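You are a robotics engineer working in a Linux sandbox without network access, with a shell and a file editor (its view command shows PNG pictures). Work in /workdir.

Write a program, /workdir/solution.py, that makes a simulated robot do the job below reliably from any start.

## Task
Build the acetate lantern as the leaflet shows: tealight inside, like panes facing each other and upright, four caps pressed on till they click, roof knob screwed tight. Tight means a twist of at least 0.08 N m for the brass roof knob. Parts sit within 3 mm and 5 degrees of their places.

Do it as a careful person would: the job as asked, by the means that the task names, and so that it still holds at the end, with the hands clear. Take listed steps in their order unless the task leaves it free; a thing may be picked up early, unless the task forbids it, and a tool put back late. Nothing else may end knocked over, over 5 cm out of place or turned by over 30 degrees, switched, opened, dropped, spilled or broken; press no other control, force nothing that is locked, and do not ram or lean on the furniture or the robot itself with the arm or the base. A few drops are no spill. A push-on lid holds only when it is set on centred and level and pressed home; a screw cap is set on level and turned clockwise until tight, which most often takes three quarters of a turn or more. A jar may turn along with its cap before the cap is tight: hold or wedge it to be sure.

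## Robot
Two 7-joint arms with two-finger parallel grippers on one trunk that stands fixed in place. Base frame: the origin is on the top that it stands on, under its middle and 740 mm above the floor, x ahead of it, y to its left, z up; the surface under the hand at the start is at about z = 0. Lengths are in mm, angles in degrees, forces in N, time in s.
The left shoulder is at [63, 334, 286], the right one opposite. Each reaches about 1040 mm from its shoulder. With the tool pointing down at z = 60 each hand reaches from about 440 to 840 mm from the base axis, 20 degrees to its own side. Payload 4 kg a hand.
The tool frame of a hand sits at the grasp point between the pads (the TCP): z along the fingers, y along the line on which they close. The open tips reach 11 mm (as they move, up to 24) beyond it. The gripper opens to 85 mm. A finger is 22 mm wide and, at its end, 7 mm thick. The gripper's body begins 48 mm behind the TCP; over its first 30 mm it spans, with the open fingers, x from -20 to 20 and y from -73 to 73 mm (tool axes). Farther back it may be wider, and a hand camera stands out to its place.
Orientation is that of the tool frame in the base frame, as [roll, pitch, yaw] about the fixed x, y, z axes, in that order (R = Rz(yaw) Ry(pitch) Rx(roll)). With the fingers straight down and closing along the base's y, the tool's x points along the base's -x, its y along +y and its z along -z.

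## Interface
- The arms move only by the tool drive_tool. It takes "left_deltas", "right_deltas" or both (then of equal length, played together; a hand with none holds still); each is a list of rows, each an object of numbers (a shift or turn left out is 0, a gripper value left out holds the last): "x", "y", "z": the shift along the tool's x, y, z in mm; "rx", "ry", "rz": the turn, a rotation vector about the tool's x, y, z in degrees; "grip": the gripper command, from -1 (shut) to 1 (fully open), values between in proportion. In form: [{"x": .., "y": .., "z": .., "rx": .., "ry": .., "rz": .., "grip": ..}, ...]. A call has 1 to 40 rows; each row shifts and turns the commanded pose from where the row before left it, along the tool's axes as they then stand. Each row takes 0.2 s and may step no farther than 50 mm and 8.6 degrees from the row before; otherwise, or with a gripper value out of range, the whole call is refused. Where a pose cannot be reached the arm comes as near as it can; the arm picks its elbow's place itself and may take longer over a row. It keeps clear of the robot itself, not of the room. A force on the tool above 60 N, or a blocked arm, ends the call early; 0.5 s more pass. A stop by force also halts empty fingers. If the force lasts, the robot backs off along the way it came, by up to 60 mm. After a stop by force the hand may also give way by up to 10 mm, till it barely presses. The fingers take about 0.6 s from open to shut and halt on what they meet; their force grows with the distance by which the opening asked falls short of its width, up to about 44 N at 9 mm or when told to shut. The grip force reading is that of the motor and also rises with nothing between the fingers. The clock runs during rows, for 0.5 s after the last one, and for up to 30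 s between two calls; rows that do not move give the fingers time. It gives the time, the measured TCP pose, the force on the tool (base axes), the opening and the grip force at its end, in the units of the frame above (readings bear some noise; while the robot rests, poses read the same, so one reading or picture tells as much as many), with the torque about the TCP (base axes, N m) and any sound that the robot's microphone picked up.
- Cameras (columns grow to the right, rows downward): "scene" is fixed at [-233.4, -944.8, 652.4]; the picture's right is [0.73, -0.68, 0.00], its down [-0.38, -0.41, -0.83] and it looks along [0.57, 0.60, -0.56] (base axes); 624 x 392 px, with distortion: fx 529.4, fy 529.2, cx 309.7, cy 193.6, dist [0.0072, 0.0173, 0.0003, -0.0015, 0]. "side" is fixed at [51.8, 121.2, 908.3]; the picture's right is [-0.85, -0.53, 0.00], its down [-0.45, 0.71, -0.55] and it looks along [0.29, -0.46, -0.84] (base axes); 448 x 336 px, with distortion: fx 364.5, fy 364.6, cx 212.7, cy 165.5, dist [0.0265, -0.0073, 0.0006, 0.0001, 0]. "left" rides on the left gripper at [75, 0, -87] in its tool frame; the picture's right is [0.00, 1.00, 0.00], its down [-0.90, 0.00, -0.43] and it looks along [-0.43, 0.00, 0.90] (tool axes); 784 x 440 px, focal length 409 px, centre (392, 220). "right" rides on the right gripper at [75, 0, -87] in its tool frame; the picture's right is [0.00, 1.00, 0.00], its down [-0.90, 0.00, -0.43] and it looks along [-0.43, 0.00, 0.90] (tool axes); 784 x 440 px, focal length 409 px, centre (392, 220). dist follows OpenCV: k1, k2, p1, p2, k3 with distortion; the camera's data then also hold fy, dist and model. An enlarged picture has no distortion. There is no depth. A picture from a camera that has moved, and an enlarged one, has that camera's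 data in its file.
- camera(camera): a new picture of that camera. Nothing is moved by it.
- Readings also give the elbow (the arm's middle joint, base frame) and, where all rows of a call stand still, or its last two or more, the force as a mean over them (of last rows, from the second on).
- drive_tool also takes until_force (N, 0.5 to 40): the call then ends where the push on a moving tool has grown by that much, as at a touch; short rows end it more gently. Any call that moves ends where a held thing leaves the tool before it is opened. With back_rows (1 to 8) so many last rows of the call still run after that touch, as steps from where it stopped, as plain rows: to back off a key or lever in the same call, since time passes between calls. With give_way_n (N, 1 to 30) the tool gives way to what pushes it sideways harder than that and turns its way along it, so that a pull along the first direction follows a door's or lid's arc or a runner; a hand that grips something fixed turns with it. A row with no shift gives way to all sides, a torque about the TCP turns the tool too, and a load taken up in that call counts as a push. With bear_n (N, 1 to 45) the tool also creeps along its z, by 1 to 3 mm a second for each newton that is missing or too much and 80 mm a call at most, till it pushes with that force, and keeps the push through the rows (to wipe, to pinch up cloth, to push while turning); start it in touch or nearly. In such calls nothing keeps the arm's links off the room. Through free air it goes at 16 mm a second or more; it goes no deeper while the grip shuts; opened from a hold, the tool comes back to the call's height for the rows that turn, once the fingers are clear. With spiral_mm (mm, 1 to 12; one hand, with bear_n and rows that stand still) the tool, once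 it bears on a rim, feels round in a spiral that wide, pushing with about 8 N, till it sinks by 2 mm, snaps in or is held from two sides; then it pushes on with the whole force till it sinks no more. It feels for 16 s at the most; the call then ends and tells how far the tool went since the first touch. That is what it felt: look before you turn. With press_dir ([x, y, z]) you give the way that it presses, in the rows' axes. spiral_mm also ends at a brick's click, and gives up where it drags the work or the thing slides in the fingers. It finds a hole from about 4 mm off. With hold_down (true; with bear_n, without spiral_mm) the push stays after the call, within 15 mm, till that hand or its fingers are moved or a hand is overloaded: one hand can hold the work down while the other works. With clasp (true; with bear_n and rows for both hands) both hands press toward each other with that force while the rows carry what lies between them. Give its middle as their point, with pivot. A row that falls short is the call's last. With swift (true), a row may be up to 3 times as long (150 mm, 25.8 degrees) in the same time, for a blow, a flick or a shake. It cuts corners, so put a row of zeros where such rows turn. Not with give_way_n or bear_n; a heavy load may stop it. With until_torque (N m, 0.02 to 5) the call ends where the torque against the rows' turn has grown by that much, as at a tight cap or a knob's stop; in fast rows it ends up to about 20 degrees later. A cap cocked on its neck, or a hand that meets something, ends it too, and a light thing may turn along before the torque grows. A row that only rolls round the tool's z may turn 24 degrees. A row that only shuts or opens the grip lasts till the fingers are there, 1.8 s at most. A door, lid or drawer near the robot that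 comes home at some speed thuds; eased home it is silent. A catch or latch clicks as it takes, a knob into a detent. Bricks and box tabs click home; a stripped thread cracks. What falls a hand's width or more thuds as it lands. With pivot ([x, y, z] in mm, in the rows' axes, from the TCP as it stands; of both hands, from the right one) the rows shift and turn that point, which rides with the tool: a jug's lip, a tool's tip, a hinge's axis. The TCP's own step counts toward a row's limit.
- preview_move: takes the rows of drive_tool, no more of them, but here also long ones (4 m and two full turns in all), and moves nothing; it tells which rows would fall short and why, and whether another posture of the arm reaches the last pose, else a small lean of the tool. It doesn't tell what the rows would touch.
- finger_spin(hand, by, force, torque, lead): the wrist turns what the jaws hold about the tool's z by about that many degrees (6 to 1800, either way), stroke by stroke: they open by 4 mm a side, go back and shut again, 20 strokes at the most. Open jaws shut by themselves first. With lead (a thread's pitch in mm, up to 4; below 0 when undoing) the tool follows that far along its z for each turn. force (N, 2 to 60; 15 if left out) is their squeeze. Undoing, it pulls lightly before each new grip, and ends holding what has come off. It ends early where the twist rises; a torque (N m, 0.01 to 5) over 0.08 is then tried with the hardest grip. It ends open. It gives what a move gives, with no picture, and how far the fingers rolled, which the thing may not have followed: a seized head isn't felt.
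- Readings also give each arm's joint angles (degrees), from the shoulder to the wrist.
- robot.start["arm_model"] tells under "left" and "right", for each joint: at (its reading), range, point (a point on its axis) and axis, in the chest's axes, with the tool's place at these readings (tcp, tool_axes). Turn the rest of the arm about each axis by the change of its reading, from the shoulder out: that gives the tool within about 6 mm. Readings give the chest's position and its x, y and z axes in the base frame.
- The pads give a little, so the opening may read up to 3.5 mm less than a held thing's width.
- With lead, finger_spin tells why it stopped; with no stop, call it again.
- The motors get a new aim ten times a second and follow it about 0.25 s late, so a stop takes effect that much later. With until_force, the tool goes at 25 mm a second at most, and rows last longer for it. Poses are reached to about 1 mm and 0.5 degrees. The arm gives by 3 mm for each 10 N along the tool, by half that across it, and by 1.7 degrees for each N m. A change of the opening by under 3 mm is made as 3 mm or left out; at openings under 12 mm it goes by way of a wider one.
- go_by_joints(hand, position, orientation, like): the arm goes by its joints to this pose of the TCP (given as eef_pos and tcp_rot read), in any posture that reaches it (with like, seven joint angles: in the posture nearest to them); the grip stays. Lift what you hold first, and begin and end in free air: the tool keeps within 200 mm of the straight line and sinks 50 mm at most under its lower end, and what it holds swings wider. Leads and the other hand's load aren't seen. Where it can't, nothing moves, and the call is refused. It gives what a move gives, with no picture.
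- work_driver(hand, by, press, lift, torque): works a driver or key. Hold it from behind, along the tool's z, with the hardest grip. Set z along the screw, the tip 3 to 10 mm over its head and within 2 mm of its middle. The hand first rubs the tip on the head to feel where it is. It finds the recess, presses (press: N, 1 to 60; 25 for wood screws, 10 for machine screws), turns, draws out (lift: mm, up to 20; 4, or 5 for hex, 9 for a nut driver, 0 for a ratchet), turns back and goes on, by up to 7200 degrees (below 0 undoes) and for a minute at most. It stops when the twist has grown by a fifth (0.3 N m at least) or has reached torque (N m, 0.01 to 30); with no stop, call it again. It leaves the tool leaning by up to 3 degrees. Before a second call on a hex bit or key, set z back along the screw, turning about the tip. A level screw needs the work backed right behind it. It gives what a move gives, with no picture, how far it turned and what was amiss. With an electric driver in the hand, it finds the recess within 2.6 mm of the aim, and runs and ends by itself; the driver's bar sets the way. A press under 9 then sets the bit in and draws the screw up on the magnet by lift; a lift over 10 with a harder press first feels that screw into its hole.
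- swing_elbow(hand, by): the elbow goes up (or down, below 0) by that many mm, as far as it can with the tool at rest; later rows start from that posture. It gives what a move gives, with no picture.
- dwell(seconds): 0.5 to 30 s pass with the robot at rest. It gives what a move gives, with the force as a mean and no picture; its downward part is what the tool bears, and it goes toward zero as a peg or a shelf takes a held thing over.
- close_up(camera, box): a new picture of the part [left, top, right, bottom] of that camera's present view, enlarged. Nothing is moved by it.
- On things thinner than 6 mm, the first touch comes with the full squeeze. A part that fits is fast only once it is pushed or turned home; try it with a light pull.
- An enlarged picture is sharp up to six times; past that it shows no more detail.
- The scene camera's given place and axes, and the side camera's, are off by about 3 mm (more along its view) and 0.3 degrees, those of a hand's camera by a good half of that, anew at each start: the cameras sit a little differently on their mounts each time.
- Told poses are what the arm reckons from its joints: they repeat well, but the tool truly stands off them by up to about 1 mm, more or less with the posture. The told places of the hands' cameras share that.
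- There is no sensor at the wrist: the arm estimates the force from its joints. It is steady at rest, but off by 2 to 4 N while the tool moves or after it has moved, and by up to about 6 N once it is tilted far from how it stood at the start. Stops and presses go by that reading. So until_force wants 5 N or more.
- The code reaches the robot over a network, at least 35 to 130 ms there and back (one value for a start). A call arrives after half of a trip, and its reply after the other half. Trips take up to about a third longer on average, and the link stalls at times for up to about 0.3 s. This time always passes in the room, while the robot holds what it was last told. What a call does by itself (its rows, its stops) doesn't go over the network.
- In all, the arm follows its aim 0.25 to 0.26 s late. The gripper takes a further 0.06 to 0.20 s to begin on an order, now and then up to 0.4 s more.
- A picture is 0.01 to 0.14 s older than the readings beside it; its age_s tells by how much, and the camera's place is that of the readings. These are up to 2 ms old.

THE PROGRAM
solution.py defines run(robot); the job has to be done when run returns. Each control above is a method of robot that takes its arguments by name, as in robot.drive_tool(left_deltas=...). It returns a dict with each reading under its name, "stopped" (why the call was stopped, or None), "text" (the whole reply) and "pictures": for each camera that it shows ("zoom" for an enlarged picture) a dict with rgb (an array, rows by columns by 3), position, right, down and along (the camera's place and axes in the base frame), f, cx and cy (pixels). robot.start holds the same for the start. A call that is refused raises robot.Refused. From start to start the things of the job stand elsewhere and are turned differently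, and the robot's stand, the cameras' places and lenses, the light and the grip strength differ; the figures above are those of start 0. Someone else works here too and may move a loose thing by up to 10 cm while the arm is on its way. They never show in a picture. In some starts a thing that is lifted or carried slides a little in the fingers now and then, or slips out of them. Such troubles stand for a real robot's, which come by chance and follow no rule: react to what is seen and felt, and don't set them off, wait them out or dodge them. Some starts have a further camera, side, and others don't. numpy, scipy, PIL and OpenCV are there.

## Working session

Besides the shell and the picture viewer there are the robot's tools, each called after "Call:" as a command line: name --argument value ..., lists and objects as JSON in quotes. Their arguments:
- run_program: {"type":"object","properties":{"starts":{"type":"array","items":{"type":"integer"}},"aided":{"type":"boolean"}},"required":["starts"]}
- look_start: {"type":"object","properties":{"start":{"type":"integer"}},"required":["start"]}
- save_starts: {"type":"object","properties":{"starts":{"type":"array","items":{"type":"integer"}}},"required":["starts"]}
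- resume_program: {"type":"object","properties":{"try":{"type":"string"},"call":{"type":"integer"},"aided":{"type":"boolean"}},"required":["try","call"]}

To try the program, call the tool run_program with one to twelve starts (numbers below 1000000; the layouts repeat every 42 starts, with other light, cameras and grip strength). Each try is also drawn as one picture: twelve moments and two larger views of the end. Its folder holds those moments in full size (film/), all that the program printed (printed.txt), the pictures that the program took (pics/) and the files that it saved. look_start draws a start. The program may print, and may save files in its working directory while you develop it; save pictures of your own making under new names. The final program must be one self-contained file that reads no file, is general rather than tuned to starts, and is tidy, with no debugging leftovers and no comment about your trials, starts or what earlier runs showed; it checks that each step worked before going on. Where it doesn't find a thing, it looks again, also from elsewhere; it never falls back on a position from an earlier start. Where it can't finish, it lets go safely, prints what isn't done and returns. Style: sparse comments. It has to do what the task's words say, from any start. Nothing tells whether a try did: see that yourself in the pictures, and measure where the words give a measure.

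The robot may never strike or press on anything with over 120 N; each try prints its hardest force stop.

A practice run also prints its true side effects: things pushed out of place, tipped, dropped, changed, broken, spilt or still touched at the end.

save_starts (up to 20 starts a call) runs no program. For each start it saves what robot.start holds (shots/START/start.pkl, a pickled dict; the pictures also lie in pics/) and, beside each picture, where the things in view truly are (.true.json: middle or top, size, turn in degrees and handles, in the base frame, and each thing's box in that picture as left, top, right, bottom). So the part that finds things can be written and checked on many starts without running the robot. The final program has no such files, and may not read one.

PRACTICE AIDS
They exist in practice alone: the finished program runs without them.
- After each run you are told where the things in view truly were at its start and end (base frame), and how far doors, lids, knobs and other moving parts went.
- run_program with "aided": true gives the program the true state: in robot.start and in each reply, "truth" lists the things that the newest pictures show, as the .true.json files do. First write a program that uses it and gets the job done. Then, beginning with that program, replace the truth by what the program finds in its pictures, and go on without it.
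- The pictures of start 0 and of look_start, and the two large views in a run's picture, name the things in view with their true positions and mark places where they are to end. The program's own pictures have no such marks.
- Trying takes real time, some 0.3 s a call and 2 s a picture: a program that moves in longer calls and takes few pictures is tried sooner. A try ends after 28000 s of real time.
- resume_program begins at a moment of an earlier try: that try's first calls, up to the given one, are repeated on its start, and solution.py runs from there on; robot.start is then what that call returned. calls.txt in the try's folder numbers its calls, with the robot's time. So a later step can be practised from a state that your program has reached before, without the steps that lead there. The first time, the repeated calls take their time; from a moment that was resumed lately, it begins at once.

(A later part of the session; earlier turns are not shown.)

```bash
cd /workdir; cat dev/g_job.py
```

```text
# ---------------------------------------------------------------- the job

# depth: how far a part goes down from where it would touch its guides' rims; play: how high it may read when home
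Seat = collections.namedtuple("Seat", "name shape pose depth play guides")
POST_SPREAD = 0.2       # posts go this far outward in their sockets, which leaves the panes more room
RETRIES = [(0, 0), (0, 0), (0.8, 0), (-0.8, 0), (0, 0.7), (0, -0.7), (1.5, 0), (-1.5, 0), (0.8, 0.8), (-0.8, -0.8),
           (0.8, -0.8), (-0.8, 0.8)]
SIDESTEPS = (0, 40, -40, 85, -85, 130, -130)
PATIENCE = 16
SURE = 0.78             # a find of less merit has to hold its own against all ways in which the part may lie
TABLE, SAG = -0.5, 1.2      # where the arms reckon the table to be, and how far a part sinks as it is gripped
KNOB_TORQUE, KNOB_PITCH = 0.12, 1.0
POSTS = [f"post {n + 1}" for n in range(4)]
STEPS = [
    [Seat("tealight", TEALIGHT, upright(0, 0, DECK), 7.5, 4.5, ["base"])],
    [Seat(POSTS[n], POST, upright(*CORNERS[n, :2], DECK - SOCKET), SOCKET, 6, ["base"]) for n in range(4)],
    *[[Seat(f"pane {n + 1}", PANES[colour], upright(0, 0, DECK, 90 * n) @ upright(0, PITCH), EAVES - DECK, 30,
            [POSTS[n], POSTS[(n + 1) % 4]]) for n in sides] for colour, sides in (("green", (0, 2)), ("red", (1, 3)))],
    [Seat("top frame", FRAME, upright(0, 0, EAVES), 19, 5, POSTS)],
    [Seat(f"cap {n + 1}", CAP, upright(*CORNERS[n, :2], EAVES + 11), 7.6, 4.6, [POSTS[n]]) for n in range(4)],
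    [Seat("roof", ROOF, upright(0, 0, EAVES + 3), 7, 4, ["top frame"])],
    [Seat("knob", KNOB, upright(0, 0, EAVES + 53), 11, 13, ["roof"])],
]


def crown(thing, depth=21):
    """The corners of a thing's upper part."""
    corners = thing.shape.corners
    return carry(thing.pose, corners[corners[:, 2] > thing.shape.height - depth])


def around(points, margin):
    return np.vstack([points + margin * np.array(way) for way in ((1, 0, 0), (-1, 0, 0), (0, 1, 0), (0, -1, 0))])


class Fitting:
    """Brings an arm's load into its seat and makes it fast."""

    def __init__(self, job, arm, seat, target):
        self.job, self.arm, self.seat, self.part = job, arm, seat, arm.load
        self.guides = [job.built[name] for name in seat.guides]
        self.likeness = inverse(job.goal(seat)) @ target
        # a picture tells a small part's height poorly
        self.doubt_z = min(0.7, norm(np.ptp(self.part.shape.corners, axis=0)) / 140)

    @property
    def goal(self):
        return self.job.goal(self.seat) @ self.likeness

    @property
    def height(self):
        return self.part.place[2] - self.goal[2, 3]

    def off(self): return ps(inverse(self.goal) @ self.part.pose) #dbg

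    def tool(self, height, aside=(0, 0)):
        return self.goal @ upright(*aside, height) @ inverse(self.arm.held)

    def lower(self, height, aside=(0, 0), force=6, step=1.3):
        """Goes down to a height; tells whether the part touched on the way."""
        touched = self.height > height - 4 and self.arm.feel(self.tool(height, aside), force, step)
        log("lower", height, touched, self.off(), self.arm.force) #dbg
        return touched

    def approach(self):
        job, arm, depth = self.job, self.arm, self.seat.depth
        job.travel(arm, job.vantage(arm, at_height(self.goal, job.top()) @ inverse(arm.held), self.guides, arm.width))
        job.find_guides(arm, self.guides)
        above = at_height(self.tool(0), arm.aim[2, 3])
        arm.follow(between(arm.aim, above) + between(above, self.tool(min(self.height, depth + 35))))
        if self.lower(depth + 9, step=3):
            self.back_off()

    def sight(self):
        """Measures the part in the fingers and its guides in one picture."""
        job, rim = self.job, carry(self.goal, UP * self.seat.depth)[None]
        view = self.arm.look(np.vstack([around(self.part.corners, 4), around(rim, 32)]))
        job.find_load(self.arm, view, self.doubt_z)
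        before = self.guides[0].pose.copy() #dbg
        doubt = 0.1 if self.part.shape is FRAME else 0.8
        fit(self.guides, [view], (doubt, doubt, 0, 0, 0, doubt / 8), None, job.things())
        debug("near", view, self.guides, job.things(), ps(inverse(before) @ self.guides[0].pose)) #dbg
        log("sight", self.off()) #dbg

    def descend(self, aside):
        """Goes down until the part touches."""
        depth = self.seat.depth
        if self.lower(depth + 3, aside, step=3):
            return
        self.arm.settle(0.45)
        if self.lower(depth - 5, aside):
            return
        if self.part.shape is FRAME:
            # lower down the pins have shoulders, which leave less room than their tips
            self.arm.settle(0.6)
            if self.lower(7, aside):
                return
        if self.height < 9 or not self.lower(4, force=9, step=5):
            outward = carry(inverse(self.goal), self.job.built["base"].place)[:2] * -POST_SPREAD / PITCH
            self.lower(-6, outward * (self.part.shape is POST))

    def is_home(self):
        """Tells whether the part went in; the frame may have tipped in the fingers instead."""
        if self.height > self.seat.play:
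            return False
        if self.part.shape is FRAME:
            self.arm.ease()
            self.sight()
            return self.part.corners[:, 2].max() - self.goal[2, 3] - FRAME.height < 6.5
        return True

    def back_off(self):
        """Lifts the part off what it touched; a touch on the rim tells how low it hangs in the fingers."""
        arm, depth = self.arm, self.seat.depth
        if self.height > depth - 3:
            arm.held, self.doubt_z = arm.held @ upright(0, 0, depth - self.height), 0.06
            self.part.pose = arm.pose @ arm.held
        arm.move(raised(arm.aim, 7 + (max(0, depth - self.height) if depth < 20 else 0)), step=4)

    def screw(self):
        """Turns the knob until the twist rises, and once more to see that it turns no farther."""
        arm = self.arm
        for _ in range(7):
            reply = arm.robot.finger_spin(hand=arm.name, by=1800, force=20, torque=KNOB_TORQUE, lead=KNOB_PITCH)
            arm.read(reply)
            arm.aim = arm.pose
            log("spin", ps(arm.pose), reply["stopped"], reply["fingers rolled"], reply["strokes"], "t", reply["t"]) #dbg
            if "rose to the torque" in (reply["stopped"] or "") and reply["fingers rolled"] < 30:
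                return True
        return False

    def run(self):
        job, arm, part = self.job, self.arm, self.part
        job.last_tried = arm, self.seat
        job.shunned.append((arm.name, self.tool(0)))
        self.approach()
        arm.clicked = False
        for aside in RETRIES:
            self.sight()
            self.descend(aside)
            if self.is_home():
                break
            self.back_off()
        else:
            raise Trouble(f"the {part.shape.name} does not go in")
        if part.shape is CAP and not arm.clicked:
            arm.feel(raised(arm.aim, -22), 20, 2)
            log("press", arm.clicked, self.off(), arm.force) #dbg
        tight = part.shape is KNOB and self.screw()
        arm.ease()
        job.let_go(arm)
        job.shunned.pop()
        if tight or part.shape is CAP and arm.clicked:
            job.built[self.seat.name] = Thing(part.shape, job.goal(self.seat))
        elif part.shape is KNOB or not job.confirm(arm, self.seat):
            raise Trouble(f"the {part.shape.name} is not fast in its place")


class Job:
    def __init__(self, robot):
        self.robot = robot
        self.arms = [Arm(robot, name) for name in ("left", "right")]
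        self.fixed = [Thing(ARM_BASE, upright(*arm.shoulder[:2])) for arm in self.arms] + [Thing(POLE, np.eye(4))]
        self.bounds = [Thing(UPPER_ARM, upright(*arm.shoulder[:2])) for arm in self.arms] + [Thing(WALLS, np.eye(4))]
        self.leaflets, self.clutter = [], None
        self.loose, self.built = [], {}
        self.spurned, self.shunned = [], []     # finds that were not borne out, and tool poses that failed
        self.last_tried = None

    def things(self, *but):
        return [thing for thing in self.loose + list(self.built.values()) if thing not in but]

    def barriers(self):
        return self.fixed + self.bounds + self.leaflets

    def top(self):
        return headroom(self.things())

    def planner(self, bold=False):
        return Planner(self.arms, self.barriers() + self.things(), self.clutter, self.shunned, bold)

    def open_seats(self):
        return [seats for step in STEPS if (seats := [seat for seat in step if seat.name not in self.built])]

    # ------------------------------------------------------------ moving about

    def comfort(self, arm, poses):
        """Above 0 if the arm reaches these poses with the hand clear of the robot and the room."""
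        hands = [Thing(hand(round(arm.width)), pose) for pose in poses]
        return min(*map(arm.slack, poses), *(clearance(body, self.barriers()) - 5 for body in hands))

    def travel(self, arm, pose, opening=None):
        for other in self.arms:
            if other is not arm:
                self.park(other)
        self.swing(arm, pose, opening)

    def aloft(self, arm, tool):
        """The pose, raised until the hand and its load pass over everything that stands about."""
        points = carry(tool, hand(2).corners)
        if arm.load:
            points = np.vstack([points, carry(tool @ arm.held, arm.load.shape.corners)])
        return raised(tool, max(0.0, self.top() - points[:, 2].min()))

    def swing(self, arm, pose, opening=None):
        """Goes up, round the shoulder and down to pose."""
        start, end = self.aloft(arm, arm.aim), self.aloft(arm, pose)
        way = arm.arc(start, end)
        if self.comfort(arm, way) < min(0, self.comfort(arm, [start, end])) - 2:
            first, second = self.aloft(arm, arm.eased(start)), self.aloft(arm, arm.eased(end))
            way = max(way, arm.arc(start, first) + arm.arc(first, second) + arm.arc(second, end),
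                      key=lambda poses: self.comfort(arm, poses))
            log("detour", len(way), self.comfort(arm, way)) #dbg
        rise = (between(arm.aim, start) + [start]) * bool(start[2, 3] > arm.aim[2, 3] + 1)
        fall = ([end] + between(end, pose)) * bool(end[2, 3] > pose[2, 3] + 1)
        arm.follow(rise + way + fall, None if arm.load else opening)
        arm.straighten()

    def park(self, arm):
        if not arm.parked:
            self.swing(arm, arm.rest, 85)

    def unfold(self):
        for arm in self.arms:
            arm.drive(between(arm.aim, at_height(arm.aim, 380)))
        for arm in self.arms[::-1]:
            arm.jump(arm.rest if arm.outward < 0 else arm.lookout(-60))

    def withdraw(self):
        """Takes the hands up from wherever they were stopped."""
        for arm in self.arms:
            arm.read(self.robot.dwell(seconds=0.5))
            arm.aim = arm.pose
            if not arm.parked:
                if not arm.load:
                    arm.grip(min(85, max(arm.width + 8, arm.opening)))
                below = arm.aim[2, 3] - arm.load.corners[:, 2].min() if arm.load else 25
                height = max(arm.aim[2, 3] + 20, self.top() + below + 10)
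                if arm.drive(between(arm.aim, at_height(arm.aim, height), 15)):
                    arm.drive(arm.arc(arm.aim, at_height(arm.eased(arm.aim), height + 40)))

    # ------------------------------------------------------------ looking over the table

    def survey(self):
        """Looks over the table until the lantern and all parts that it still lacks are found."""
        views = []
        for headings in ((-60, -20, 20, 60), (40, 0, -40, -85)):
            for arm in self.arms:
                fresh = []
                for heading in headings:
                    self.travel(arm, arm.lookout(heading), 85)
                    fresh.append(arm.look())
                if arm.grey is None:
                    arm.grey = grey_of(fresh)
                for view in fresh:
                    view.grey = arm.grey
                views += fresh
            dump_survey(views, self) #dbg
            if self.take_stock(Chart(views), len(views) > 8):
                break
        if "base" not in self.built:
            raise Trouble("the lantern's base is not to be seen")

    def take_stock(self, chart, thorough):
        """Finds the lantern and the loose parts; tells whether all are there."""
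        wanted = collections.Counter(seat.shape for seats in self.open_seats() for seat in seats)
        wanted.subtract(arm.load.shape for arm in self.arms if arm.load)
        chart.cover(self.fixed)
        self.find_base(chart)
        racks = chart.search(collections.Counter([PANE_RACK]), [PANE_RACK])
        racks += chart.search(collections.Counter([POST_RACK]), [POST_RACK])
        self.loose = racks + [part for rack in racks for part in chart.racked(wanted, rack, self.spurned)]
        self.loose += chart.search(wanted, [FRAME, ROOF, POST], self.spurned, SURE)
        self.loose += chart.search(wanted, [TEALIGHT, CAP, KNOB], self.spurned, SURE)
        for shape in list(+wanted) * thorough:
            goals = [self.goal(seat) for seat in self.open_seats()[0] if seat.shape is shape and "base" in self.built]
            self.loose += chart.strays(wanted, shape, goals, self.spurned)
        chart.cover([])
        self.clutter, self.leaflets = chart.clutter(), chart.leaflets()
        log("STOCK missing", [(s.name, n) for s, n in wanted.items() if n > 0], [(t.shape.name, ps(t.pose).round()) for t in self.loose if t.fallen]) #dbg
        return "base" in self.built and not +wanted

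    def find_base(self, chart):
        if not self.built:
            for base in chart.search(collections.Counter([BASE]), [BASE]):
                self.built["base"] = base
            return
        lantern = list(self.built.values())
        known = [thing.pose for thing in lantern]
        best = None
        for move in [np.eye(4)] + self.base_moves(chart):
            for thing, pose in zip(lantern, known):
                thing.pose = move @ pose
            share = fit(lantern, chart.views, (6, 6, 0, 0, 0, 4), {0: 8, 1: 8, 5: 5}, chart.known)
            log("   lantern", ps(lantern[0].pose), share) #dbg
            if best is None or share > best[0] + 0.03:
                best = share, [thing.pose for thing in lantern]
        for thing, pose in zip(lantern, best[1]):
            thing.pose = pose
        chart.cover(lantern)

    def base_moves(self, chart):
        """Moves that would bring the lantern to where its base or top frame shows."""
        part = self.built.get("top frame", self.built["base"])
        was = levelled(part.pose)
        return [pose @ inverse(was) for thing in chart.candidates(part.shape, upright(0, 0, was[2, 3]), 3)
                for pose in likenesses(part.shape, thing.pose)
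                if apart(pose, was) < 160 and abs(wrap(yaw_of(pose) - yaw_of(was))) < 70]
< truncated lines 311-392 >
...n (-6, -3, 0, 3, 6) for ry in (-3, 0, 3)]
        trials = []
        for change, doubt in guesses:
            load.pose = seen @ grip @ change @ inverse(grip)
            share = fit([load], [view], doubt, {0: 2 * doubt[0], 1: 1, 2: 2 * bool(doubt[2] > 1)}, self.things(),
                        load.pose @ grip, nearby=1)
            # a part slides straight down: a guess that also needs a shift only follows the camera's ray
            handicap = 0.06 + 0.04 * apart(seen, load.pose) if abs(seen[2, 3] - load.place[2]) > 4 else 1
            trials.append((share - bool(trials) * (0.06 if shape is FRAME else handicap), load.pose))
            if trials[0][0] > 0.9:
                break
        share, load.pose = max(trials, key=lambda trial: trial[0])
        debug("load", view, [load], self.things(), share, ps(inverse(seen) @ load.pose), np.array([t[0] for t in trials]), "t", arm.reply["t"]) #dbg
        arm.held = inverse(view.tool) @ load.pose
        view.nearby[1].pose = load.pose

    def inspect(self, arm, seat):
        """Looks from two sides for a part in the seat."""
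        part = Thing(seat.shape, self.goal(seat))
        points = np.vstack([part.corners, *(crown(self.built[name]) for name in seat.guides)])
        views = self.look_twice(arm, around(points, 8))
        self.find_lantern(views, [part])
        trials, doubt = [], (1.5, 1.5, 1.5, 0.05, 0.05, 2 * bool(part.shape.symmetry))
        for height in (0, 5, 10):
            part.pose = raised(self.goal(seat), height)
            share = fit([part], views, doubt, {0: 2, 1: 2, 2: 2}, self.things())
            trials.append((share - 0.05 * bool(height), part.pose))
        share, part.pose = max(trials, key=lambda trial: trial[0])
        off = (inverse(self.goal(seat)) @ part.pose)[:3, 3]
        colour = agreement(part, views, self.things())
        debug("check", views, [part], self.things(), share, colour, off, np.array([t[0] for t in trials])) #dbg
        if share > 0.6 and share + colour > 1.2 and norm(off) < 4.2:
            return Thing(seat.shape, at_height(part.pose, self.goal(seat)[2, 3]))
        return None

    def press(self, arm, seat):
        """Presses a cap that stands on its pin with the shut fingers; tells whether it clicked."""
        top = carry(self.goal(seat), UP * CAP.height)
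        thumbs = [tool_pose(top, yaw_of(arm.aim), lean) @ rigid((0, 0, -finger_tip(0))) for lean in LEANS]
        thumb = max(thumbs, key=lambda tool: min(3, self.comfort(arm, [tool, raised(tool, 40)])))
        arm.clicked = False
        self.travel(arm, raised(thumb, 12), 0)
        for force in (18, 25, 33):
            if not arm.clicked:
                arm.correct(raised(thumb, 12))
                arm.feel(raised(thumb, -20), force, 2)
                log("thumb", force, arm.clicked, ps(inverse(thumb) @ arm.pose), arm.force) #dbg
                arm.move(raised(thumb, 12))
        arm.move(raised(thumb, 70), 85)
        return arm.clicked

    def confirm(self, arm, seat):
        """Counts a part as built if it is seen in the seat; a cap is pressed home first."""
        part = self.inspect(arm, seat)
        if part and part.shape is CAP and not self.press(arm, seat):
            part = self.inspect(arm, seat)
        if part:
            self.built[seat.name] = part
        return bool(part)

    def vantage(self, arm, hover, things, opening):
        """A pose near hover from which the camera sees these things past the fingers, their load and the rest."""
        sights, others = [crown(thing) for thing in things], self.fixed + self.things(arm.load, *things)
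        best = None
        for tip, ahead, aside, up in itertools.product((0, 25, 50), (0, 35, 70, 120), SIDESTEPS, (0, 45)):
            effort = norm(np.array([ahead, aside, up])) / 250 + tip / 60
            if best and best[0] > 1.5 - effort:
                continue
            tool = shifted(hover, carry(upright(0, 0, 0, yaw_of(hover)), (ahead, aside, up))) @ rigid(turn=(0, tip, 0))
            tool = self.aloft(arm, tool)
            view = View(BLANK, tool, arm.mount, opening, load=arm.load and Thing(arm.load.shape, tool @ arm.held))
            seen = [min(0.75, (view.clear(points, view.nearby, 3) & view.clear(points, others, -1)).mean())
                    for points in sights]
            merit = min(seen) + np.mean(seen) - effort
            if (best is None or merit > best[0]) and self.comfort(arm, [tool]) >= 0:
                best = merit, tool
        return best[1] if best else hover

    def goal(self, seat):
        """Where a part is to end, going by the parts that guide it."""
        nominal = levelled(self.built["base"].pose) @ seat.pose
        if seat.guides == ["base"]:
            return nominal
        places = np.array([carry(self.built[name].pose, (0, 0, self.built[name].shape.height - 15))
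                           for name in seat.guides])
        if len(places) == 1:
            yaw = wrap(yaw_of(self.built[seat.guides[0]].pose) - yaw_of(nominal), 90)
        else:
            spokes = carry(inverse(nominal), places) - carry(inverse(nominal), places.mean(0))
            yaw = np.mean(wrap(np.degrees(np.arctan2(spokes[:, 1], spokes[:, 0])), 45))
        return upright(*places.mean(0)[:2], nominal[2, 3], yaw_of(nominal) + yaw)

    # ------------------------------------------------------------ handling parts

    def seize(self, plan):
        """Grips a part; tells False, without touching it, if it lies otherwise than planned."""
        arm, part, hold, (_, stand, way) = plan.arm, plan.part, plan.hold, plan.source
        part.pose, tool = stand, stand @ plan.grasp
        self.shunned.append((arm.name, tool))
        above = way * max(60, self.top() + 20 - tool[2, 3])
        self.travel(arm, self.vantage(arm, shifted(tool, above), [part], hold.opening), hold.opening)
        points = around(part.corners, 14 + 10 * part.fallen)
        twice = part.fallen or part.perched or part.shape in PANES.values()
        self.find_part(part, self.look_twice(arm, points) if twice else [arm.look(points)])
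        if part.pose[:3, 2] @ stand[:3, 2] < 0.97:
            self.shunned.pop()
            return False
        stand = part.pose if part.fallen or part.perched else levelled(part.pose, stand[2, 3])
        tool = stand @ plan.grasp
        arm.move(shifted(tool, above))
        poised = shifted(tool, way * (np.ptp(part.corners[:, 2]) - hold.tips + 12))
        blocked = arm.feel(poised, 9)
        if not blocked:
            arm.correct(poised)
        if blocked or arm.feel(tool, 9):
            log("blocked", blocked, ps(inverse(tool) @ arm.pose), arm.force, arm.reply["stopped"]) #dbg
            raise Trouble(f"the fingers met something on their way down to the {part.shape.name}")
        arm.held = inverse(arm.pose) @ raised(stand, 0 if part.fallen or part.perched else -SAG)
        arm.held[1, 3] = plan.grasp[1, 3]
        width = arm.grip(0)
        log("grip", width, "err", ps(inverse(tool) @ arm.pose), arm.force, "t", arm.reply["t"]) #dbg
        if not least_width(part.shape) < width < hold.width + 2:
            raise Trouble(f"the fingers missed the {part.shape.name}")
        self.shunned.pop()
        arm.load, arm.origin, arm.setbacks = part, (arm.aim, way), 0
        return True

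    def lift(self, arm, way):
        self.loose.remove(arm.load)
        arm.move(shifted(arm.aim, way * 22), step=8)
        if way is not UP:
            arm.move(shifted(arm.aim, way * max(0, self.top() - arm.load.place[2])))

    def make_room(self):
        """Slides the empty base a little if, where it stands, some part could not be fitted."""
        base, planner = self.built["base"], self.planner()
        place = planner.better_place(base, [step for step in STEPS if step[0].shape is not KNOB])
        plan = place is not None and planner.carries([base], [place]).get((0, 0))
        if plan:
            log("== slide base", ps(base.pose), ps(place), plan.arm.name, round(lean_of(plan.grasp))) #dbg
            move = place @ inverse(base.pose)
            self.seize(plan)
            blocked = plan.arm.feel(move @ plan.arm.aim, 12)
            self.let_go(plan.arm)
            base.pose = levelled(base.pose, TABLE)
            if blocked:
                raise Trouble("the base does not slide")
            self.survey()

    def let_go(self, arm):
        part, arm.load = arm.load, None
        arm.grip(max(part.shape.hold.opening, arm.width + 12))
        arm.move(raised(arm.aim, max(70, headroom(self.things() + [part]) + 20 - arm.aim[2, 3])))
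        return part

    def set_down(self, arm, pose):
        """Stands the load on the table."""
        self.travel(arm, raised(pose, self.top()) @ inverse(arm.held))
        self.find_load(arm, arm.look(around(arm.load.corners, 25)), 0.7)
        if not arm.feel(raised(pose, 10) @ inverse(arm.held), 6):
            arm.feel(raised(pose, -5) @ inverse(arm.held), 6, 1.3)
        arm.ease()
        part = self.let_go(arm)
        if part.shape is not POST or not part.fallen:
            part.pose = at_height(footing(part), 0)
        self.loose.append(part)

    def put_back(self, arm):
        """Returns the load to where it was taken."""
        tool, way = arm.origin
        self.travel(arm, shifted(tool, way * self.top()))
        if not arm.feel(shifted(tool, way * 25), 6):
            arm.correct(shifted(tool, way * 25))
            arm.feel(raised(tool, -3), 6, 1.3)
        arm.ease()
        self.loose.append(self.let_go(arm))

    # ------------------------------------------------------------ the whole job

    def choose(self, seats):
        """The next part to take for these seats, and how."""
        shape, goals = seats[0].shape, [self.goal(seat) for seat in seats]
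        parts = [thing for thing in self.loose if thing.shape is shape]
        if not parts:
            raise Trouble(f"no {shape.name} is to be seen")
        planners, standing = (self.planner(), self.planner(bold=True)), [part for part in parts if not part.fallen]
        for planner, part in itertools.product(planners, parts):
            if part.fallen and (plan := planner.righting(part, planner.stages(shape, goals))):
                return plan
        for planner in planners * bool(standing):
            if plan := planner.pairing(standing, goals) or planner.staging(standing, goals):
                return plan
        raise Trouble(f"the {shape.name} is out of reach")

    def deliver(self, arm, seats):
        """Brings the load to the first seat that it can reach, or else to a spot where it can be gripped better."""
        part, planner, grasp = arm.load, self.planner(bold=True), inverse(arm.held)
        goals = [self.goal(seat) for seat in seats]
        for seat, goal in zip(seats, goals):
            if tilt_of(grasp) < (5 if part.shape is KNOB else 65):
                if target := planner.stance(arm, part, likenesses(part.shape, goal), grasp):
                    return Fitting(self, arm, seat, target.pose).run()
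        spots = planner.stages(part.shape, goals)
        target, tilt = planner.release(arm, part, arm.held, arm.width + 12, spots)
        if target is None:
            raise Trouble(f"there is no place for the {part.shape.name}")
        log("stage", ps(target.pose), tilt) #dbg
        self.shunned += [(arm.name, target.pose @ grasp)] * bool(tilt)
        return self.set_down(arm, target.pose)

    def advance(self, seats):
        dump_state(self) #dbg
        arm = next((arm for arm in self.arms if arm.load), None)
        if arm is None:
            plan = self.choose(seats)
            arm = plan.arm
            log("==", seats[plan.goal or 0].name if plan.goal is not None else seats[0].shape.name, arm.name, round(lean_of(plan.grasp)), round(plan.cost, 1), plan.source.way, "t", arm.reply["t"]) #dbg
            if plan.goal is not None:
                seats = [seats[plan.goal]]
            if plan.part.shape is FRAME:
                self.find_guides(arm, self.hover(arm, seats[0]))
            if not self.seize(plan):
                return
            self.lift(arm, plan.source.way)
        self.deliver(arm, seats)

    def hover(self, arm, seat):
        """Brings the empty hand to where it sees the seat's guides, and returns those."""
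        guides = [self.built[name] for name in seat.guides]
        offset = self.goal(seat)[:2, 3] - arm.shoulder[:2]
        above = tool_pose((*self.goal(seat)[:2, 3], self.top() + 45), np.degrees(np.arctan2(offset[1], offset[0])))
        self.travel(arm, self.vantage(arm, above, guides, 85), 85)
        return guides

    def look_back(self):
        """A part that was lost on the way into its seat may have dropped in."""
        (arm, seat), self.last_tried = self.last_tried or (None, None), None
        if seat and seat.name not in self.built and seat.shape is not KNOB and not arm.load:
            self.hover(arm, seat)
            self.confirm(arm, seat)

    def recover(self):
        """Frees the hands after a trouble; a load that has failed twice is put back, to be gripped anew."""
        self.withdraw()
        for arm in self.arms:
            arm.setbacks += 1
            if arm.load and arm.setbacks > 1:
                self.put_back(arm)
        self.look_back()

    def work(self):
        self.survey()
        if len(self.built) == 1 and not any(arm.load for arm in self.arms):
            self.make_room()
        for _ in range(60):
            if self.open_seats():
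                self.advance(self.open_seats()[0])

    def finish(self):
        """Leaves both hands empty and clear, and tells how far the job got."""
        steps = [self.withdraw] * bool(self.open_seats())
        steps += [functools.partial(self.put_back, arm) for arm in self.arms if arm.load]
        for step in steps + [functools.partial(self.park, arm) for arm in self.arms]:
            with contextlib.suppress(Trouble, self.robot.Refused):
                step()
        undone = [seat.name for seats in self.open_seats() for seat in seats]
        log("END", undone) #dbg
        print(f"Not done: {', '.join(undone)}." if undone else "The lantern is built.")

    def build(self):
        troubles = collections.Counter()
        for attempt in range(PATIENCE):
            try:
                if attempt:
                    self.recover()
                else:
                    self.unfold()
                self.work()
                break
            except (Trouble, ValueError, self.robot.Refused) as trouble:
                log("TROUBLE", trouble) #dbg
                dump_state(self) #dbg
                print(f"Trouble: {trouble}.")
                troubles[Collision if isinstance(trouble, Collision) else (str(trouble), len(self.built))] += 1
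                if troubles[Collision] > 1 or max(troubles.values()) > 4:
                    break
        self.finish()


def run(robot):
    if resumed(robot) or scripted(robot): return #dbg
    Job(robot).build()
```

```bash
cd /workdir; grep -v "cand \|lantern \[\|^state" runs/044_start326/log.txt | awk '/== top frame/{p=1} p' | cut -c1-190 | head -230
```

```text
== top frame right 0 7.00 [0.00 0.00 1.00] t 436.10
  85 lantern base 0.92 [-0.36 -0.01 0.18 0.00 0.00 0.09]
  86 guide post [-0.10 -0.24 0.00 -0.02 0.11 0.52]
  87 guide post [0.29 0.17 0.00 0.09 0.02 0.47]
  88 guide post [0.20 0.17 0.00 0.29 -0.05 0.44]
  89 guide post [-0.04 -0.36 0.00 0.02 0.06 0.32]
pins [-0.05 0.03 -0.08 0.18 -0.09 -0.07 0.24 -0.16]
  90 take top frame 0.92 0.95 [-0.46 -0.01 -0.95 -0.00 -0.00 0.04] [1.20]
grip 30.80 err [-0.77 -0.48 0.15 0.00 0.10 0.00] [-0.10 1.80 0.80] t 456.20
HEARD heard: thud t 460.30
STOP stopped in row 8 (right hand): the held thing left the tool; the commanded pose is now the measured one
SLIP top frame [434.10 -403.46 171.47] t 460.30 width 0.00
TROUBLE the top frame slipped out of the right hand
  92 lantern base 0.95 [0.06 0.06 -0.25 0.00 0.00 -0.09]
  94 check top frame 0.36 0.18 [-2.11 2.02 2.56] [0.36 0.31 0.30]
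STOCK missing [] []
== top frame right 8 6.90 [0.00 0.00 1.00] t 520.00
  95 lantern base 0.94 [-0.32 0.37 0.17 0.00 0.00 0.18]
  96 guide post [-0.29 -0.10 -0.00 -0.00 0.20 0.34]
  97 guide post [-0.03 -0.17 -0.00 -0.05 0.05 0.23]
  98 guide post [0.05 0.18 -0.00 0.11 -0.02 -0.04]
  99 guide post [0.11 -0.22 -0.00 -0.09 0.02 0.28]
pins [0.00 0.01 -0.10 0.18 -0.17 -0.07 0.31 -0.12]
  100 take top frame 0.97 0.94 [-0.59 0.25 -1.13 -0.00 -0.00 0.11] [1.26]
grip 30.80 err [0.33 0.05 -0.40 0.02 -0.40 0.11] [-0.30 1.00 -0.50] t 568.50
  101 lantern base 0.89 [0.00 0.03 0.28 0.00 -0.00 -0.01]
  102 guide post [0.33 0.01 0.00 0.02 -0.14 -0.61]
  103 guide post [-0.16 -0.29 -0.00 -0.09 0.07 -0.15]
  104 guide post [0.07 -0.50 0.00 -0.12 -0.06 -0.94]
  105 guide post [-0.04 -0.04 0.00 0.05 -0.03 -0.24]
pins [0.06 0.12 -0.07 0.22 -0.19 -0.18 0.24 -0.15]
lower 28 False [-0.02 0.23 26.97 0.10 -0.00 -0.09] [0.30 1.20 -0.90]
  106 load top frame 0.87 [-0.34 -0.10 -0.30 0.01 -0.32 -0.00] [0.87 0.81 0.84 0.44 0.45 0.52 0.77 0.81 0.62 0.82 0.81 0.80 0.61 0.70 0.72 0.41 0.42 0.39] t 584.80
  107 near post [0.17 0.09 -0.00 -0.00 0.00 0.00]
sight [-0.41 0.07 27.06 0.01 -0.32 -0.08]
lower 22 False [-0.28 0.26 21.46 0.01 -0.32 -0.08] [0.20 0.40 -0.40]
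lower 14 False [-0.21 0.39 13.82 -0.29 0.08 -0.03] [-0.10 0.70 -0.40]
lower 7 False [0.04 0.65 6.89 0.11 0.28 0.01] [-0.10 1.00 -1.10]
lower -6 True [0.76 0.38 -0.12 0.11 -0.02 0.01] [0.10 1.60 0.60]
  108 load top frame 0.85 [0.10 -0.06 0.16 -0.01 -0.25 -0.06] [0.85 0.78 0.66 0.39 0.39 0.40 0.81 0.79 0.78 0.81 0.79 0.80 0.61 0.66 0.66 0.40 0.39 0.38] t 595.30
  109 near post [-0.04 0.06 -0.00 -0.00 -0.00 -0.01]
sight [0.80 0.25 0.04 0.10 -0.27 -0.05]
  111 lantern base 0.88 [0.02 0.21 -0.17 0.00 0.00 0.00]
  113 check top frame 0.98 0.96 [0.47 -0.22 -0.47] [0.98 0.93 0.39]
== cap 3 right 22 8.70 [0.00 0.00 1.00] t 605.60
  114 take cap 0.96 0.94 [-1.62 -0.47 -1.74 -0.00 0.00 0.00] [1.24]
grip 16.80 err [-0.56 0.19 -0.07 0.00 0.00 0.00] [0.40 0.90 0.60] t 629.50
  115 lantern base 0.65 [-0.53 -0.18 -0.11 0.00 -0.00 -0.67]
  116 guide post [0.54 -0.95 0.00 -0.23 0.21 0.36]
lower 16.60 False [-0.11 -0.18 16.85 -0.28 0.10 -0.15] [0.60 0.90 -0.70]
  117 load cap 0.84 [-1.40 0.03 -0.37 -0.00 -0.04 -0.00] [0.84 0.00 0.23 0.17 0.15] t 640.70
  118 near post [-0.02 0.00 0.00 0.00 -0.00 -0.00]
sight [-1.21 -0.19 16.68 -0.28 0.06 -0.14]
lower 10.60 False [0.62 -0.40 10.38 -0.28 0.06 -0.14] [0.30 1.30 0.10]
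lower 2.60 True [0.28 -0.26 6.88 -0.28 0.06 -0.14] [0.00 2.10 0.80]
  119 load cap 0.55 [0.80 -0.06 -0.02 0.00 0.02 0.00] [0.55 0.00 0.29 0.21 0.26] t 648.20
  120 near post [-0.02 -0.02 0.00 -0.00 0.00 -0.00]
sight [0.94 -0.26 14.48 -0.28 0.08 -0.14]
lower 10.60 False [-0.14 -0.03 10.78 0.19 0.08 -0.13] [0.50 1.30 -0.40]
lower 2.60 False [-0.33 -0.28 2.18 0.19 0.08 -0.13] [0.40 1.30 0.60]
lower -6 True [0.56 -0.17 1.18 0.19 0.08 -0.13] [0.50 1.20 1.20]
HEARD heard: snap t 656.00
press True [0.19 -0.09 -2.83 0.19 -0.02 -0.13] [0.60 0.40 1.50]
== cap 4 right 8 6.70 [0.00 0.00 1.00] t 658.50
  121 take cap 0.96 0.91 [-0.74 -1.01 -1.29 -0.00 0.00 0.00] [1.24]
grip 16.80 err [0.03 0.49 -0.35 -0.19 -0.20 0.10] [0.00 1.40 -0.60] t 680.70
  122 lantern base 0.77 [0.47 0.24 -0.47 -0.00 -0.00 0.52]
  123 guide post [0.45 -0.13 0.00 -0.01 -0.13 -0.13]
lower 16.60 False [0.23 -0.60 16.21 -0.30 0.10 -0.02] [0.20 1.30 0.90]
  124 load cap 0.90 [-0.22 0.11 -0.15 -0.01 0.06 -0.00] [0.90 -0.08 0.17 0.28 0.35] t 694.50
  125 near post [-0.06 -0.11 0.00 -0.00 0.00 0.01]
sight [-0.08 -0.39 16.36 -0.31 0.16 -0.04]
lower 10.60 False [-0.17 -0.14 10.07 -0.21 0.26 -0.05] [-0.30 0.90 0.00]
lower 2.60 False [-0.05 -0.04 2.56 0.19 0.06 -0.11] [-0.70 0.30 -0.10]
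lower -6 True [1.02 -0.20 0.96 0.19 0.06 -0.11] [-1.10 1.70 0.50]
HEARD heard: snap t 702.70
press True [1.88 -0.40 -3.86 0.19 -0.74 -0.01] [-0.40 1.20 -0.30]
== cap 1 right 8 6.60 [0.00 0.00 1.00] t 705.20
  126 take cap 0.99 0.92 [-1.03 -0.23 -1.16 -0.00 0.00 0.00] [1.26]
grip 16.40 err [-0.05 1.08 -0.33 -0.11 0.20 -0.10] [-0.50 1.00 0.90] t 723.50
  127 lantern base 0.80 [-1.53 -0.58 -0.64 -0.00 -0.00 0.49]
  128 guide post [1.76 0.19 0.01 0.06 -0.13 -1.25]
lower 16.60 False [0.05 0.47 16.15 -0.00 0.00 0.12] [0.20 0.50 -0.40]
  129 load cap 0.67 [-0.94 0.02 -0.25 -0.00 0.07 0.00] [0.67 0.00 0.31 0.27 0.30] t 736.20
  130 near post [-0.33 0.17 0.00 -0.00 -0.00 0.00]
sight [-0.43 0.20 16.20 -0.00 -0.03 0.11]
lower 10.60 False [-0.01 -0.55 9.70 -0.00 -0.03 0.11] [-0.50 0.60 -0.10]
lower 2.60 False [-0.04 -0.34 2.10 -0.00 0.07 -0.39] [-0.50 0.70 -0.20]
lower -6 True [0.87 -0.35 2.10 -0.00 0.07 -0.39] [-0.90 0.50 -0.50]
HEARD heard: snap t 743.70
press True [1.86 -0.08 -2.81 -0.10 -0.43 -0.37] [-0.20 1.10 -0.80]
== cap 2 right 30 18.80 [0.00 0.00 1.00] t 746.10
  131 take cap 0.85 0.95 [-0.78 -0.25 -0.59 -0.00 0.00 0.00] [1.13 1.13 0.80 0.79 0.77]
grip 16.40 err [-0.07 0.31 -0.62 0.05 0.10 0.09] [0.10 1.10 0.20] t 764.70
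  132 lantern base 0.93 [-0.48 0.84 -0.02 -0.00 -0.00 -0.56]
  133 guide post [0.77 -0.79 -0.00 0.02 0.02 -0.06]
lower 16.60 False [0.49 -0.14 16.15 0.26 -0.20 -0.14] [-0.40 2.10 0.90]
  134 load cap 0.53 [-0.51 -0.36 -0.32 0.00 -0.09 -0.00] [0.53 -0.15 0.14 0.20 0.13] t 776.50
  135 near post [-0.30 0.21 0.00 -0.00 -0.00 0.00]
sight [0.33 -0.71 16.02 0.26 -0.39 -0.14]
lower 10.60 False [1.15 -0.11 9.93 0.26 -0.29 -0.14] [-1.00 2.60 0.20]
lower 2.60 True [1.10 -0.20 9.87 -0.08 0.01 -0.24] [-0.90 2.40 1.00]
  136 load cap 0.27 [-0.38 -0.18 0.00 -0.01 -0.01 0.00] [0.27 -0.72 0.17 0.18 0.07] t 782.00
  137 near post [0.11 -0.19 0.00 0.00 0.00 0.00]
sight [0.41 -0.28 14.50 -0.09 -0.01 -0.14]
lower 10.60 False [-0.56 0.04 10.80 -0.09 -0.01 -0.14] [-1.20 1.50 -0.20]
lower 2.60 True [-0.15 0.09 7.70 -0.09 -0.01 -0.14] [-0.30 0.80 1.50]
  138 load cap 0.21 [0.18 0.05 0.00 0.00 0.02 -0.00] [0.21 -0.78 0.14 0.12 0.09] t 788.10
  139 near post [0.03 0.02 0.00 0.00 0.00 -0.00]
sight [-0.01 0.13 14.50 -0.09 0.02 -0.14]
lower 10.60 False [0.61 -0.55 10.40 -0.09 0.02 -0.14] [-1.00 1.30 -0.30]
lower 2.60 True [0.38 -0.07 7.60 -0.09 0.02 0.26] [-0.40 1.80 0.10]
  140 load cap 0.24 [-0.43 -0.28 -0.00 -0.01 -0.01 -0.00] [0.24 -0.71 0.20 0.16 0.07] t 794.40
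  141 near post [0.14 0.01 0.00 -0.00 0.00 0.00]
sight [0.01 -0.39 14.40 -0.09 0.01 0.26]
lower 10.60 False [-0.91 0.32 10.50 -0.09 0.01 0.26] [-0.10 0.30 0.20]
lower 2.60 True [-1.06 -0.06 7.70 -0.09 0.01 0.26] [0.00 1.90 0.20]
  142 load cap 0.19 [0.33 -0.28 -0.00 -0.00 -0.01 -0.00] [0.19 -0.79 0.16 0.18 0.02] t 800.40
  143 near post [-0.09 0.14 0.00 -0.00 -0.00 0.00]
sight [-0.55 -0.19 14.02 0.16 0.19 -0.19]
lower 10.60 False [-0.56 0.56 10.92 0.25 0.19 -0.14] [-1.80 1.50 0.00]
lower 2.60 True [0.04 0.46 7.58 -0.10 -0.11 0.26] [-1.40 2.00 1.00]
  144 load cap 0.25 [-0.02 -0.56 0.01 0.00 0.01 0.00] [0.25 -0.79 0.12 0.19 0.09] t 807.20
  145 near post [0.14 -0.19 0.00 0.00 0.00 0.00]
sight [-0.33 -0.09 14.31 -0.09 -0.10 0.26]
lower 10.60 False [-0.43 -0.07 10.41 -0.09 -0.10 0.26] [0.40 1.70 -0.40]
lower 2.60 True [0.20 -0.49 7.51 -0.09 -0.10 -0.24] [-0.30 2.40 0.20]
  146 load cap 0.26 [-0.13 -0.13 0.00 -0.00 0.02 -0.00] [0.26 -0.73 0.13 0.17 0.03] t 813.20
  147 near post [-0.10 -0.14 0.00 -0.00 -0.00 -0.00]
sight [0.23 -0.69 14.50 -0.10 -0.08 -0.24]
lower 10.60 False [0.91 0.33 10.72 -0.10 0.02 -0.24] [-0.70 2.30 0.10]
lower 2.60 True [1.38 0.07 7.62 -0.10 0.02 -0.24] [-0.30 1.70 0.70]
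  148 load cap 0.30 [-0.47 0.03 0.00 -0.00 0.02 0.00] [0.30 -0.66 0.13 0.06 0.06] t 819.50
  149 near post [-0.25 0.27 0.00 -0.00 -0.00 0.00]
sight [0.70 0.12 14.80 0.07 0.04 0.26]
lower 10.60 False [-1.82 -0.29 10.51 0.07 0.14 0.26] [-0.60 1.80 0.10]
lower 2.60 True [-1.52 -0.21 7.71 0.07 0.14 0.16] [-0.70 1.90 1.40]
  150 load cap 0.21 [1.48 -0.97 -0.01 -0.00 0.02 0.00] [0.21 -0.72 0.09 0.14 0.10] t 825.60
  151 near post [0.31 -0.03 -0.00 0.00 0.00 0.00]
sight [-0.70 -0.94 14.08 0.07 0.06 -0.34]
lower 10.60 False [0.55 0.62 9.99 0.07 0.16 -0.34] [-0.90 2.60 0.50]
lower 2.60 True [1.07 0.13 7.66 -0.28 -0.24 0.16] [-0.90 1.70 1.10]
  152 load cap 0.27 [-1.05 -0.41 0.01 -0.00 0.01 -0.00] [0.27 -0.70 0.10 0.08 0.08] t 831.70
  153 near post [-0.25 -0.09 0.00 0.00 -0.00 0.00]
sight [-0.02 -0.15 14.60 -0.28 -0.23 0.15]
lower 10.60 False [-0.80 -0.79 10.62 0.07 0.06 0.15] [-0.30 2.20 0.00]
lower 2.60 True [-0.50 -0.82 7.72 0.07 0.06 0.15] [-0.40 2.70 1.10]
  154 load cap 0.28 [0.77 0.00 -0.00 0.00 -0.00 -0.00] [0.28 -0.65 -0.73 0.07 0.06] t 837.50
  155 near post [0.66 -0.01 -0.00 0.00 0.00 0.00]
sight [-0.96 -0.54 13.89 0.07 0.06 0.15]
lower 10.60 False [0.53 -0.23 10.21 0.07 0.16 0.15] [-0.90 2.40 0.00]
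lower 2.60 True [0.87 -0.66 7.49 -0.02 -0.04 -0.30] [-0.60 2.80 1.00]
  156 load cap 0.35 [-1.38 -0.73 0.01 -0.00 0.00 -0.00] [0.35 -0.71 0.19 0.04 0.07] t 843.30
  157 near post [-0.35 -0.01 0.00 0.00 -0.00 -0.00]
sight [-0.66 -1.31 14.10 -0.02 -0.04 -0.30]
lower 10.60 False [-0.99 1.07 10.52 -0.02 0.06 0.20] [-0.40 1.80 -0.80]
lower 2.60 True [-0.33 1.11 7.70 -0.02 -0.04 0.10] [-0.70 1.40 0.40]
TROUBLE the cap does not go in
STOCK missing [] []
  158 lantern base 0.93 [-2.33 1.25 -0.32 -0.00 -0.00 -0.27]
  159 guide post [0.62 -0.10 0.00 0.03 -0.02 -0.27]
lower 16.60 False [0.12 -0.09 17.13 -0.19 -0.04 0.10] [-1.90 2.30 -0.40]
  160 load cap 0.29 [1.58 -0.79 -0.16 -0.00 0.01 -0.00] [0.29 -0.72 0.13 0.08 0.09] t 923.00
  161 near post [-0.56 0.03 0.00 0.00 -0.00 0.00]
sight [2.39 -0.69 17.26 -0.19 -0.13 0.10]
lower 10.60 False [0.38 0.18 10.67 -0.19 -0.03 0.10] [-0.90 1.80 0.10]
lower 2.60 True [0.76 0.64 8.05 0.41 0.17 0.15] [-1.20 1.70 0.10]
  162 load cap 0.20 [-2.30 -0.34 0.01 -0.00 0.01 -0.00] [0.20 -0.80 0.15 0.10 0.14] t 929.40
  163 near post [-0.36 0.12 0.00 0.00 -0.00 0.00]
sight [-1.75 0.17 14.42 0.41 0.18 0.15]
lower 10.60 False [-0.11 0.18 10.94 -0.02 0.08 0.20] [-1.00 1.10 0.30]
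lower 2.60 True [0.62 0.35 7.32 -0.02 -0.02 0.10] [-0.90 2.00 1.20]
  164 load cap 0.29 [-1.05 -0.03 0.01 -0.00 0.01 0.00] [0.29 -0.77 -0.76 0.09 0.14] t 935.50
  165 near post [0.59 -0.22 -0.00 0.00 0.00 0.00]
sight [-1.28 0.38 14.61 -0.03 -0.01 0.10]
lower 10.60 False [0.42 -0.55 10.53 -0.03 0.09 0.10] [-1.40 2.00 -0.80]
lower 2.60 True [0.50 -0.43 7.73 -0.03 0.09 0.10] [-1.20 1.70 0.10]
  166 load cap 0.22 [-1.15 0.75 0.01 0.01 -0.01 0.00] [0.22 -0.75 0.14 0.14 0.11] t 942.80
  167 near post [-0.45 0.10 0.00 -0.00 -0.00 0.00]
sight [-1.15 0.77 14.49 -0.02 -0.02 0.10]
lower 10.60 False [-0.66 -0.23 10.31 -0.02 0.08 0.10] [-1.00 1.20 0.00]
lower 2.60 True [-0.53 -0.11 7.69 -0.02 -0.02 0.10] [-1.40 1.40 0.60]
  168 load cap 0.31 [1.19 0.02 -0.01 0.00 -0.01 0.00] [0.31 -0.74 0.09 0.08 0.15] t 948.60
  169 near post [0.12 0.01 0.00 -0.00 0.00 0.00]
sight [0.05 -0.16 14.19 -0.01 -0.02 0.10]
lower 10.60 False [-1.14 0.30 10.51 -0.01 0.08 0.10] [-1.40 2.40 -0.20]
lower 2.60 True [-0.45 0.24 7.69 -0.01 -0.02 0.10] [-1.20 2.20 1.50]
  170 load cap 0.22 [-1.05 -0.74 -0.00 -0.01 -0.05 0.00] [0.22 -0.79 -0.76 0.17 0.14] t 954.60
  171 near post [0.33 -0.17 -0.00 0.00 0.00 0.00]
sight [-2.28 -0.45 13.50 -0.02 -0.07 0.10]
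lower 10.60 False [-0.35 -0.86 10.99 0.07 -0.07 -0.46] [-0.60 2.30 -0.40]
lower 2.60 True [0.33 -0.76 7.50 -0.02 -0.07 -0.40] [-1.40 2.40 1.20]
  172 load cap 0.21 [0.21 -0.02 -0.00 0.00 -0.01 -0.00] [0.21 -0.74 0.06 0.12 0.15] t 960.70
  173 near post [-0.36 0.14 0.00 -0.00 -0.00 -0.00]
sight [0.52 -0.78 14.40 -0.02 -0.07 -0.40]
lower 10.60 False [0.99 -0.08 10.70 -0.02 -0.07 0.20] [-1.20 2.30 -0.80]
lower 2.60 True [1.37 0.03 7.70 -0.02 -0.07 0.10] [-1.60 2.00 -0.20]
  174 load cap 0.24 [-0.45 0.84 0.00 0.00 -0.03 0.00] [0.24 -0.76 0.11 0.15 0.16] t 966.70
  175 near post [-0.11 -0.02 0.00 0.00 -0.00 0.00]
sight [0.73 0.86 14.50 -0.02 -0.10 0.09]
lower 10.60 False [-1.94 0.15 10.62 -0.01 -0.00 0.09] [-1.50 2.00 -0.80]
lower 2.60 True [-1.27 0.19 7.60 -0.02 -0.10 0.09] [-0.70 1.20 0.10]
  176 load cap 0.25 [0.35 -0.13 -0.01 0.00 -0.02 -0.00] [0.25 -0.68 -0.68 0.06 0.14] t 972.80
  177 near post [0.34 -0.10 -0.00 0.00 0.00 0.00]
sight [-1.57 -0.03 14.19 -0.01 -0.13 0.09]
lower 10.60 False [0.87 0.52 10.29 -0.01 -0.13 0.19] [-1.30 0.70 -0.90]
lower 2.60 True [1.08 0.49 7.19 -0.01 -0.13 0.09] [-0.90 1.50 0.50]
  178 load cap 0.24 [2.03 0.10 -0.01 0.00 0.01 0.00] [0.24 -0.82 0.08 0.08 0.11] t 979.00
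  179 near post [-0.30 0.05 0.00 -0.00 -0.00 0.00]
sight [3.20 0.70 14.59 -0.01 -0.11 0.09]
lower 10.60 False [-0.80 -0.65 10.99 -0.01 -0.11 0.09] [-1.80 1.60 -1.00]
lower 2.60 True [-0.27 -0.73 7.79 -0.01 -0.11 0.09] [-1.10 1.40 -0.60]
  180 load cap 0.36 [-0.66 -0.10 0.01 0.01 0.01 -0.00] [0.36 -0.82 -0.01 0.07 0.14] t 985.20
  181 near post [0.20 -0.10 0.00 0.00 0.00 0.00]
sight [-1.32 -0.96 14.41 -0.00 -0.11 0.09]
lower 10.60 False [0.22 -0.51 10.51 -0.00 -0.11 0.19] [-1.80 1.50 -0.50]
lower 2.60 True [0.62 -0.50 7.41 -0.00 -0.11 0.09] [-0.90 2.50 -0.30]
  182 load cap 0.22 [-0.48 -0.51 -0.00 -0.00 -0.03 -0.00] [0.22 -0.74 0.07 0.19 0.16] t 991.80
  183 near post [0.12 -0.06 0.00 -0.00 0.00 0.00]
sight [-0.11 -1.14 14.85 -0.18 0.07 -0.21]
lower 10.60 False [-0.88 0.13 10.56 -0.17 0.17 -0.21] [-0.60 1.50 -0.20]
lower 2.60 True [-0.51 0.32 7.86 -0.17 0.17 -0.21] [-0.90 1.80 1.20]
TROUBLE the cap does not go in
  185 lantern base 0.71 [1.57 -0.19 0.92 -0.00 -0.00 0.05]
  187 check cap 0.14 0.12 [-0.74 -1.12 8.56] [0.11 0.12 0.14]
STOCK missing [] []
== cap 2 right 30 25.90 [0.00 0.00 1.00] t 1071.50
  188 take cap 0.89 0.93 [-0.90 -0.80 -0.71 -0.00 0.00 0.00] [1.17]
grip 16.40 err [0.29 -0.39 0.10 -0.40 -0.00 0.17] [-1.20 2.00 -0.90] t 1109.80
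  189 lantern base 0.89 [-2.43 1.52 -0.92 -0.00 -0.00 -0.09]
```

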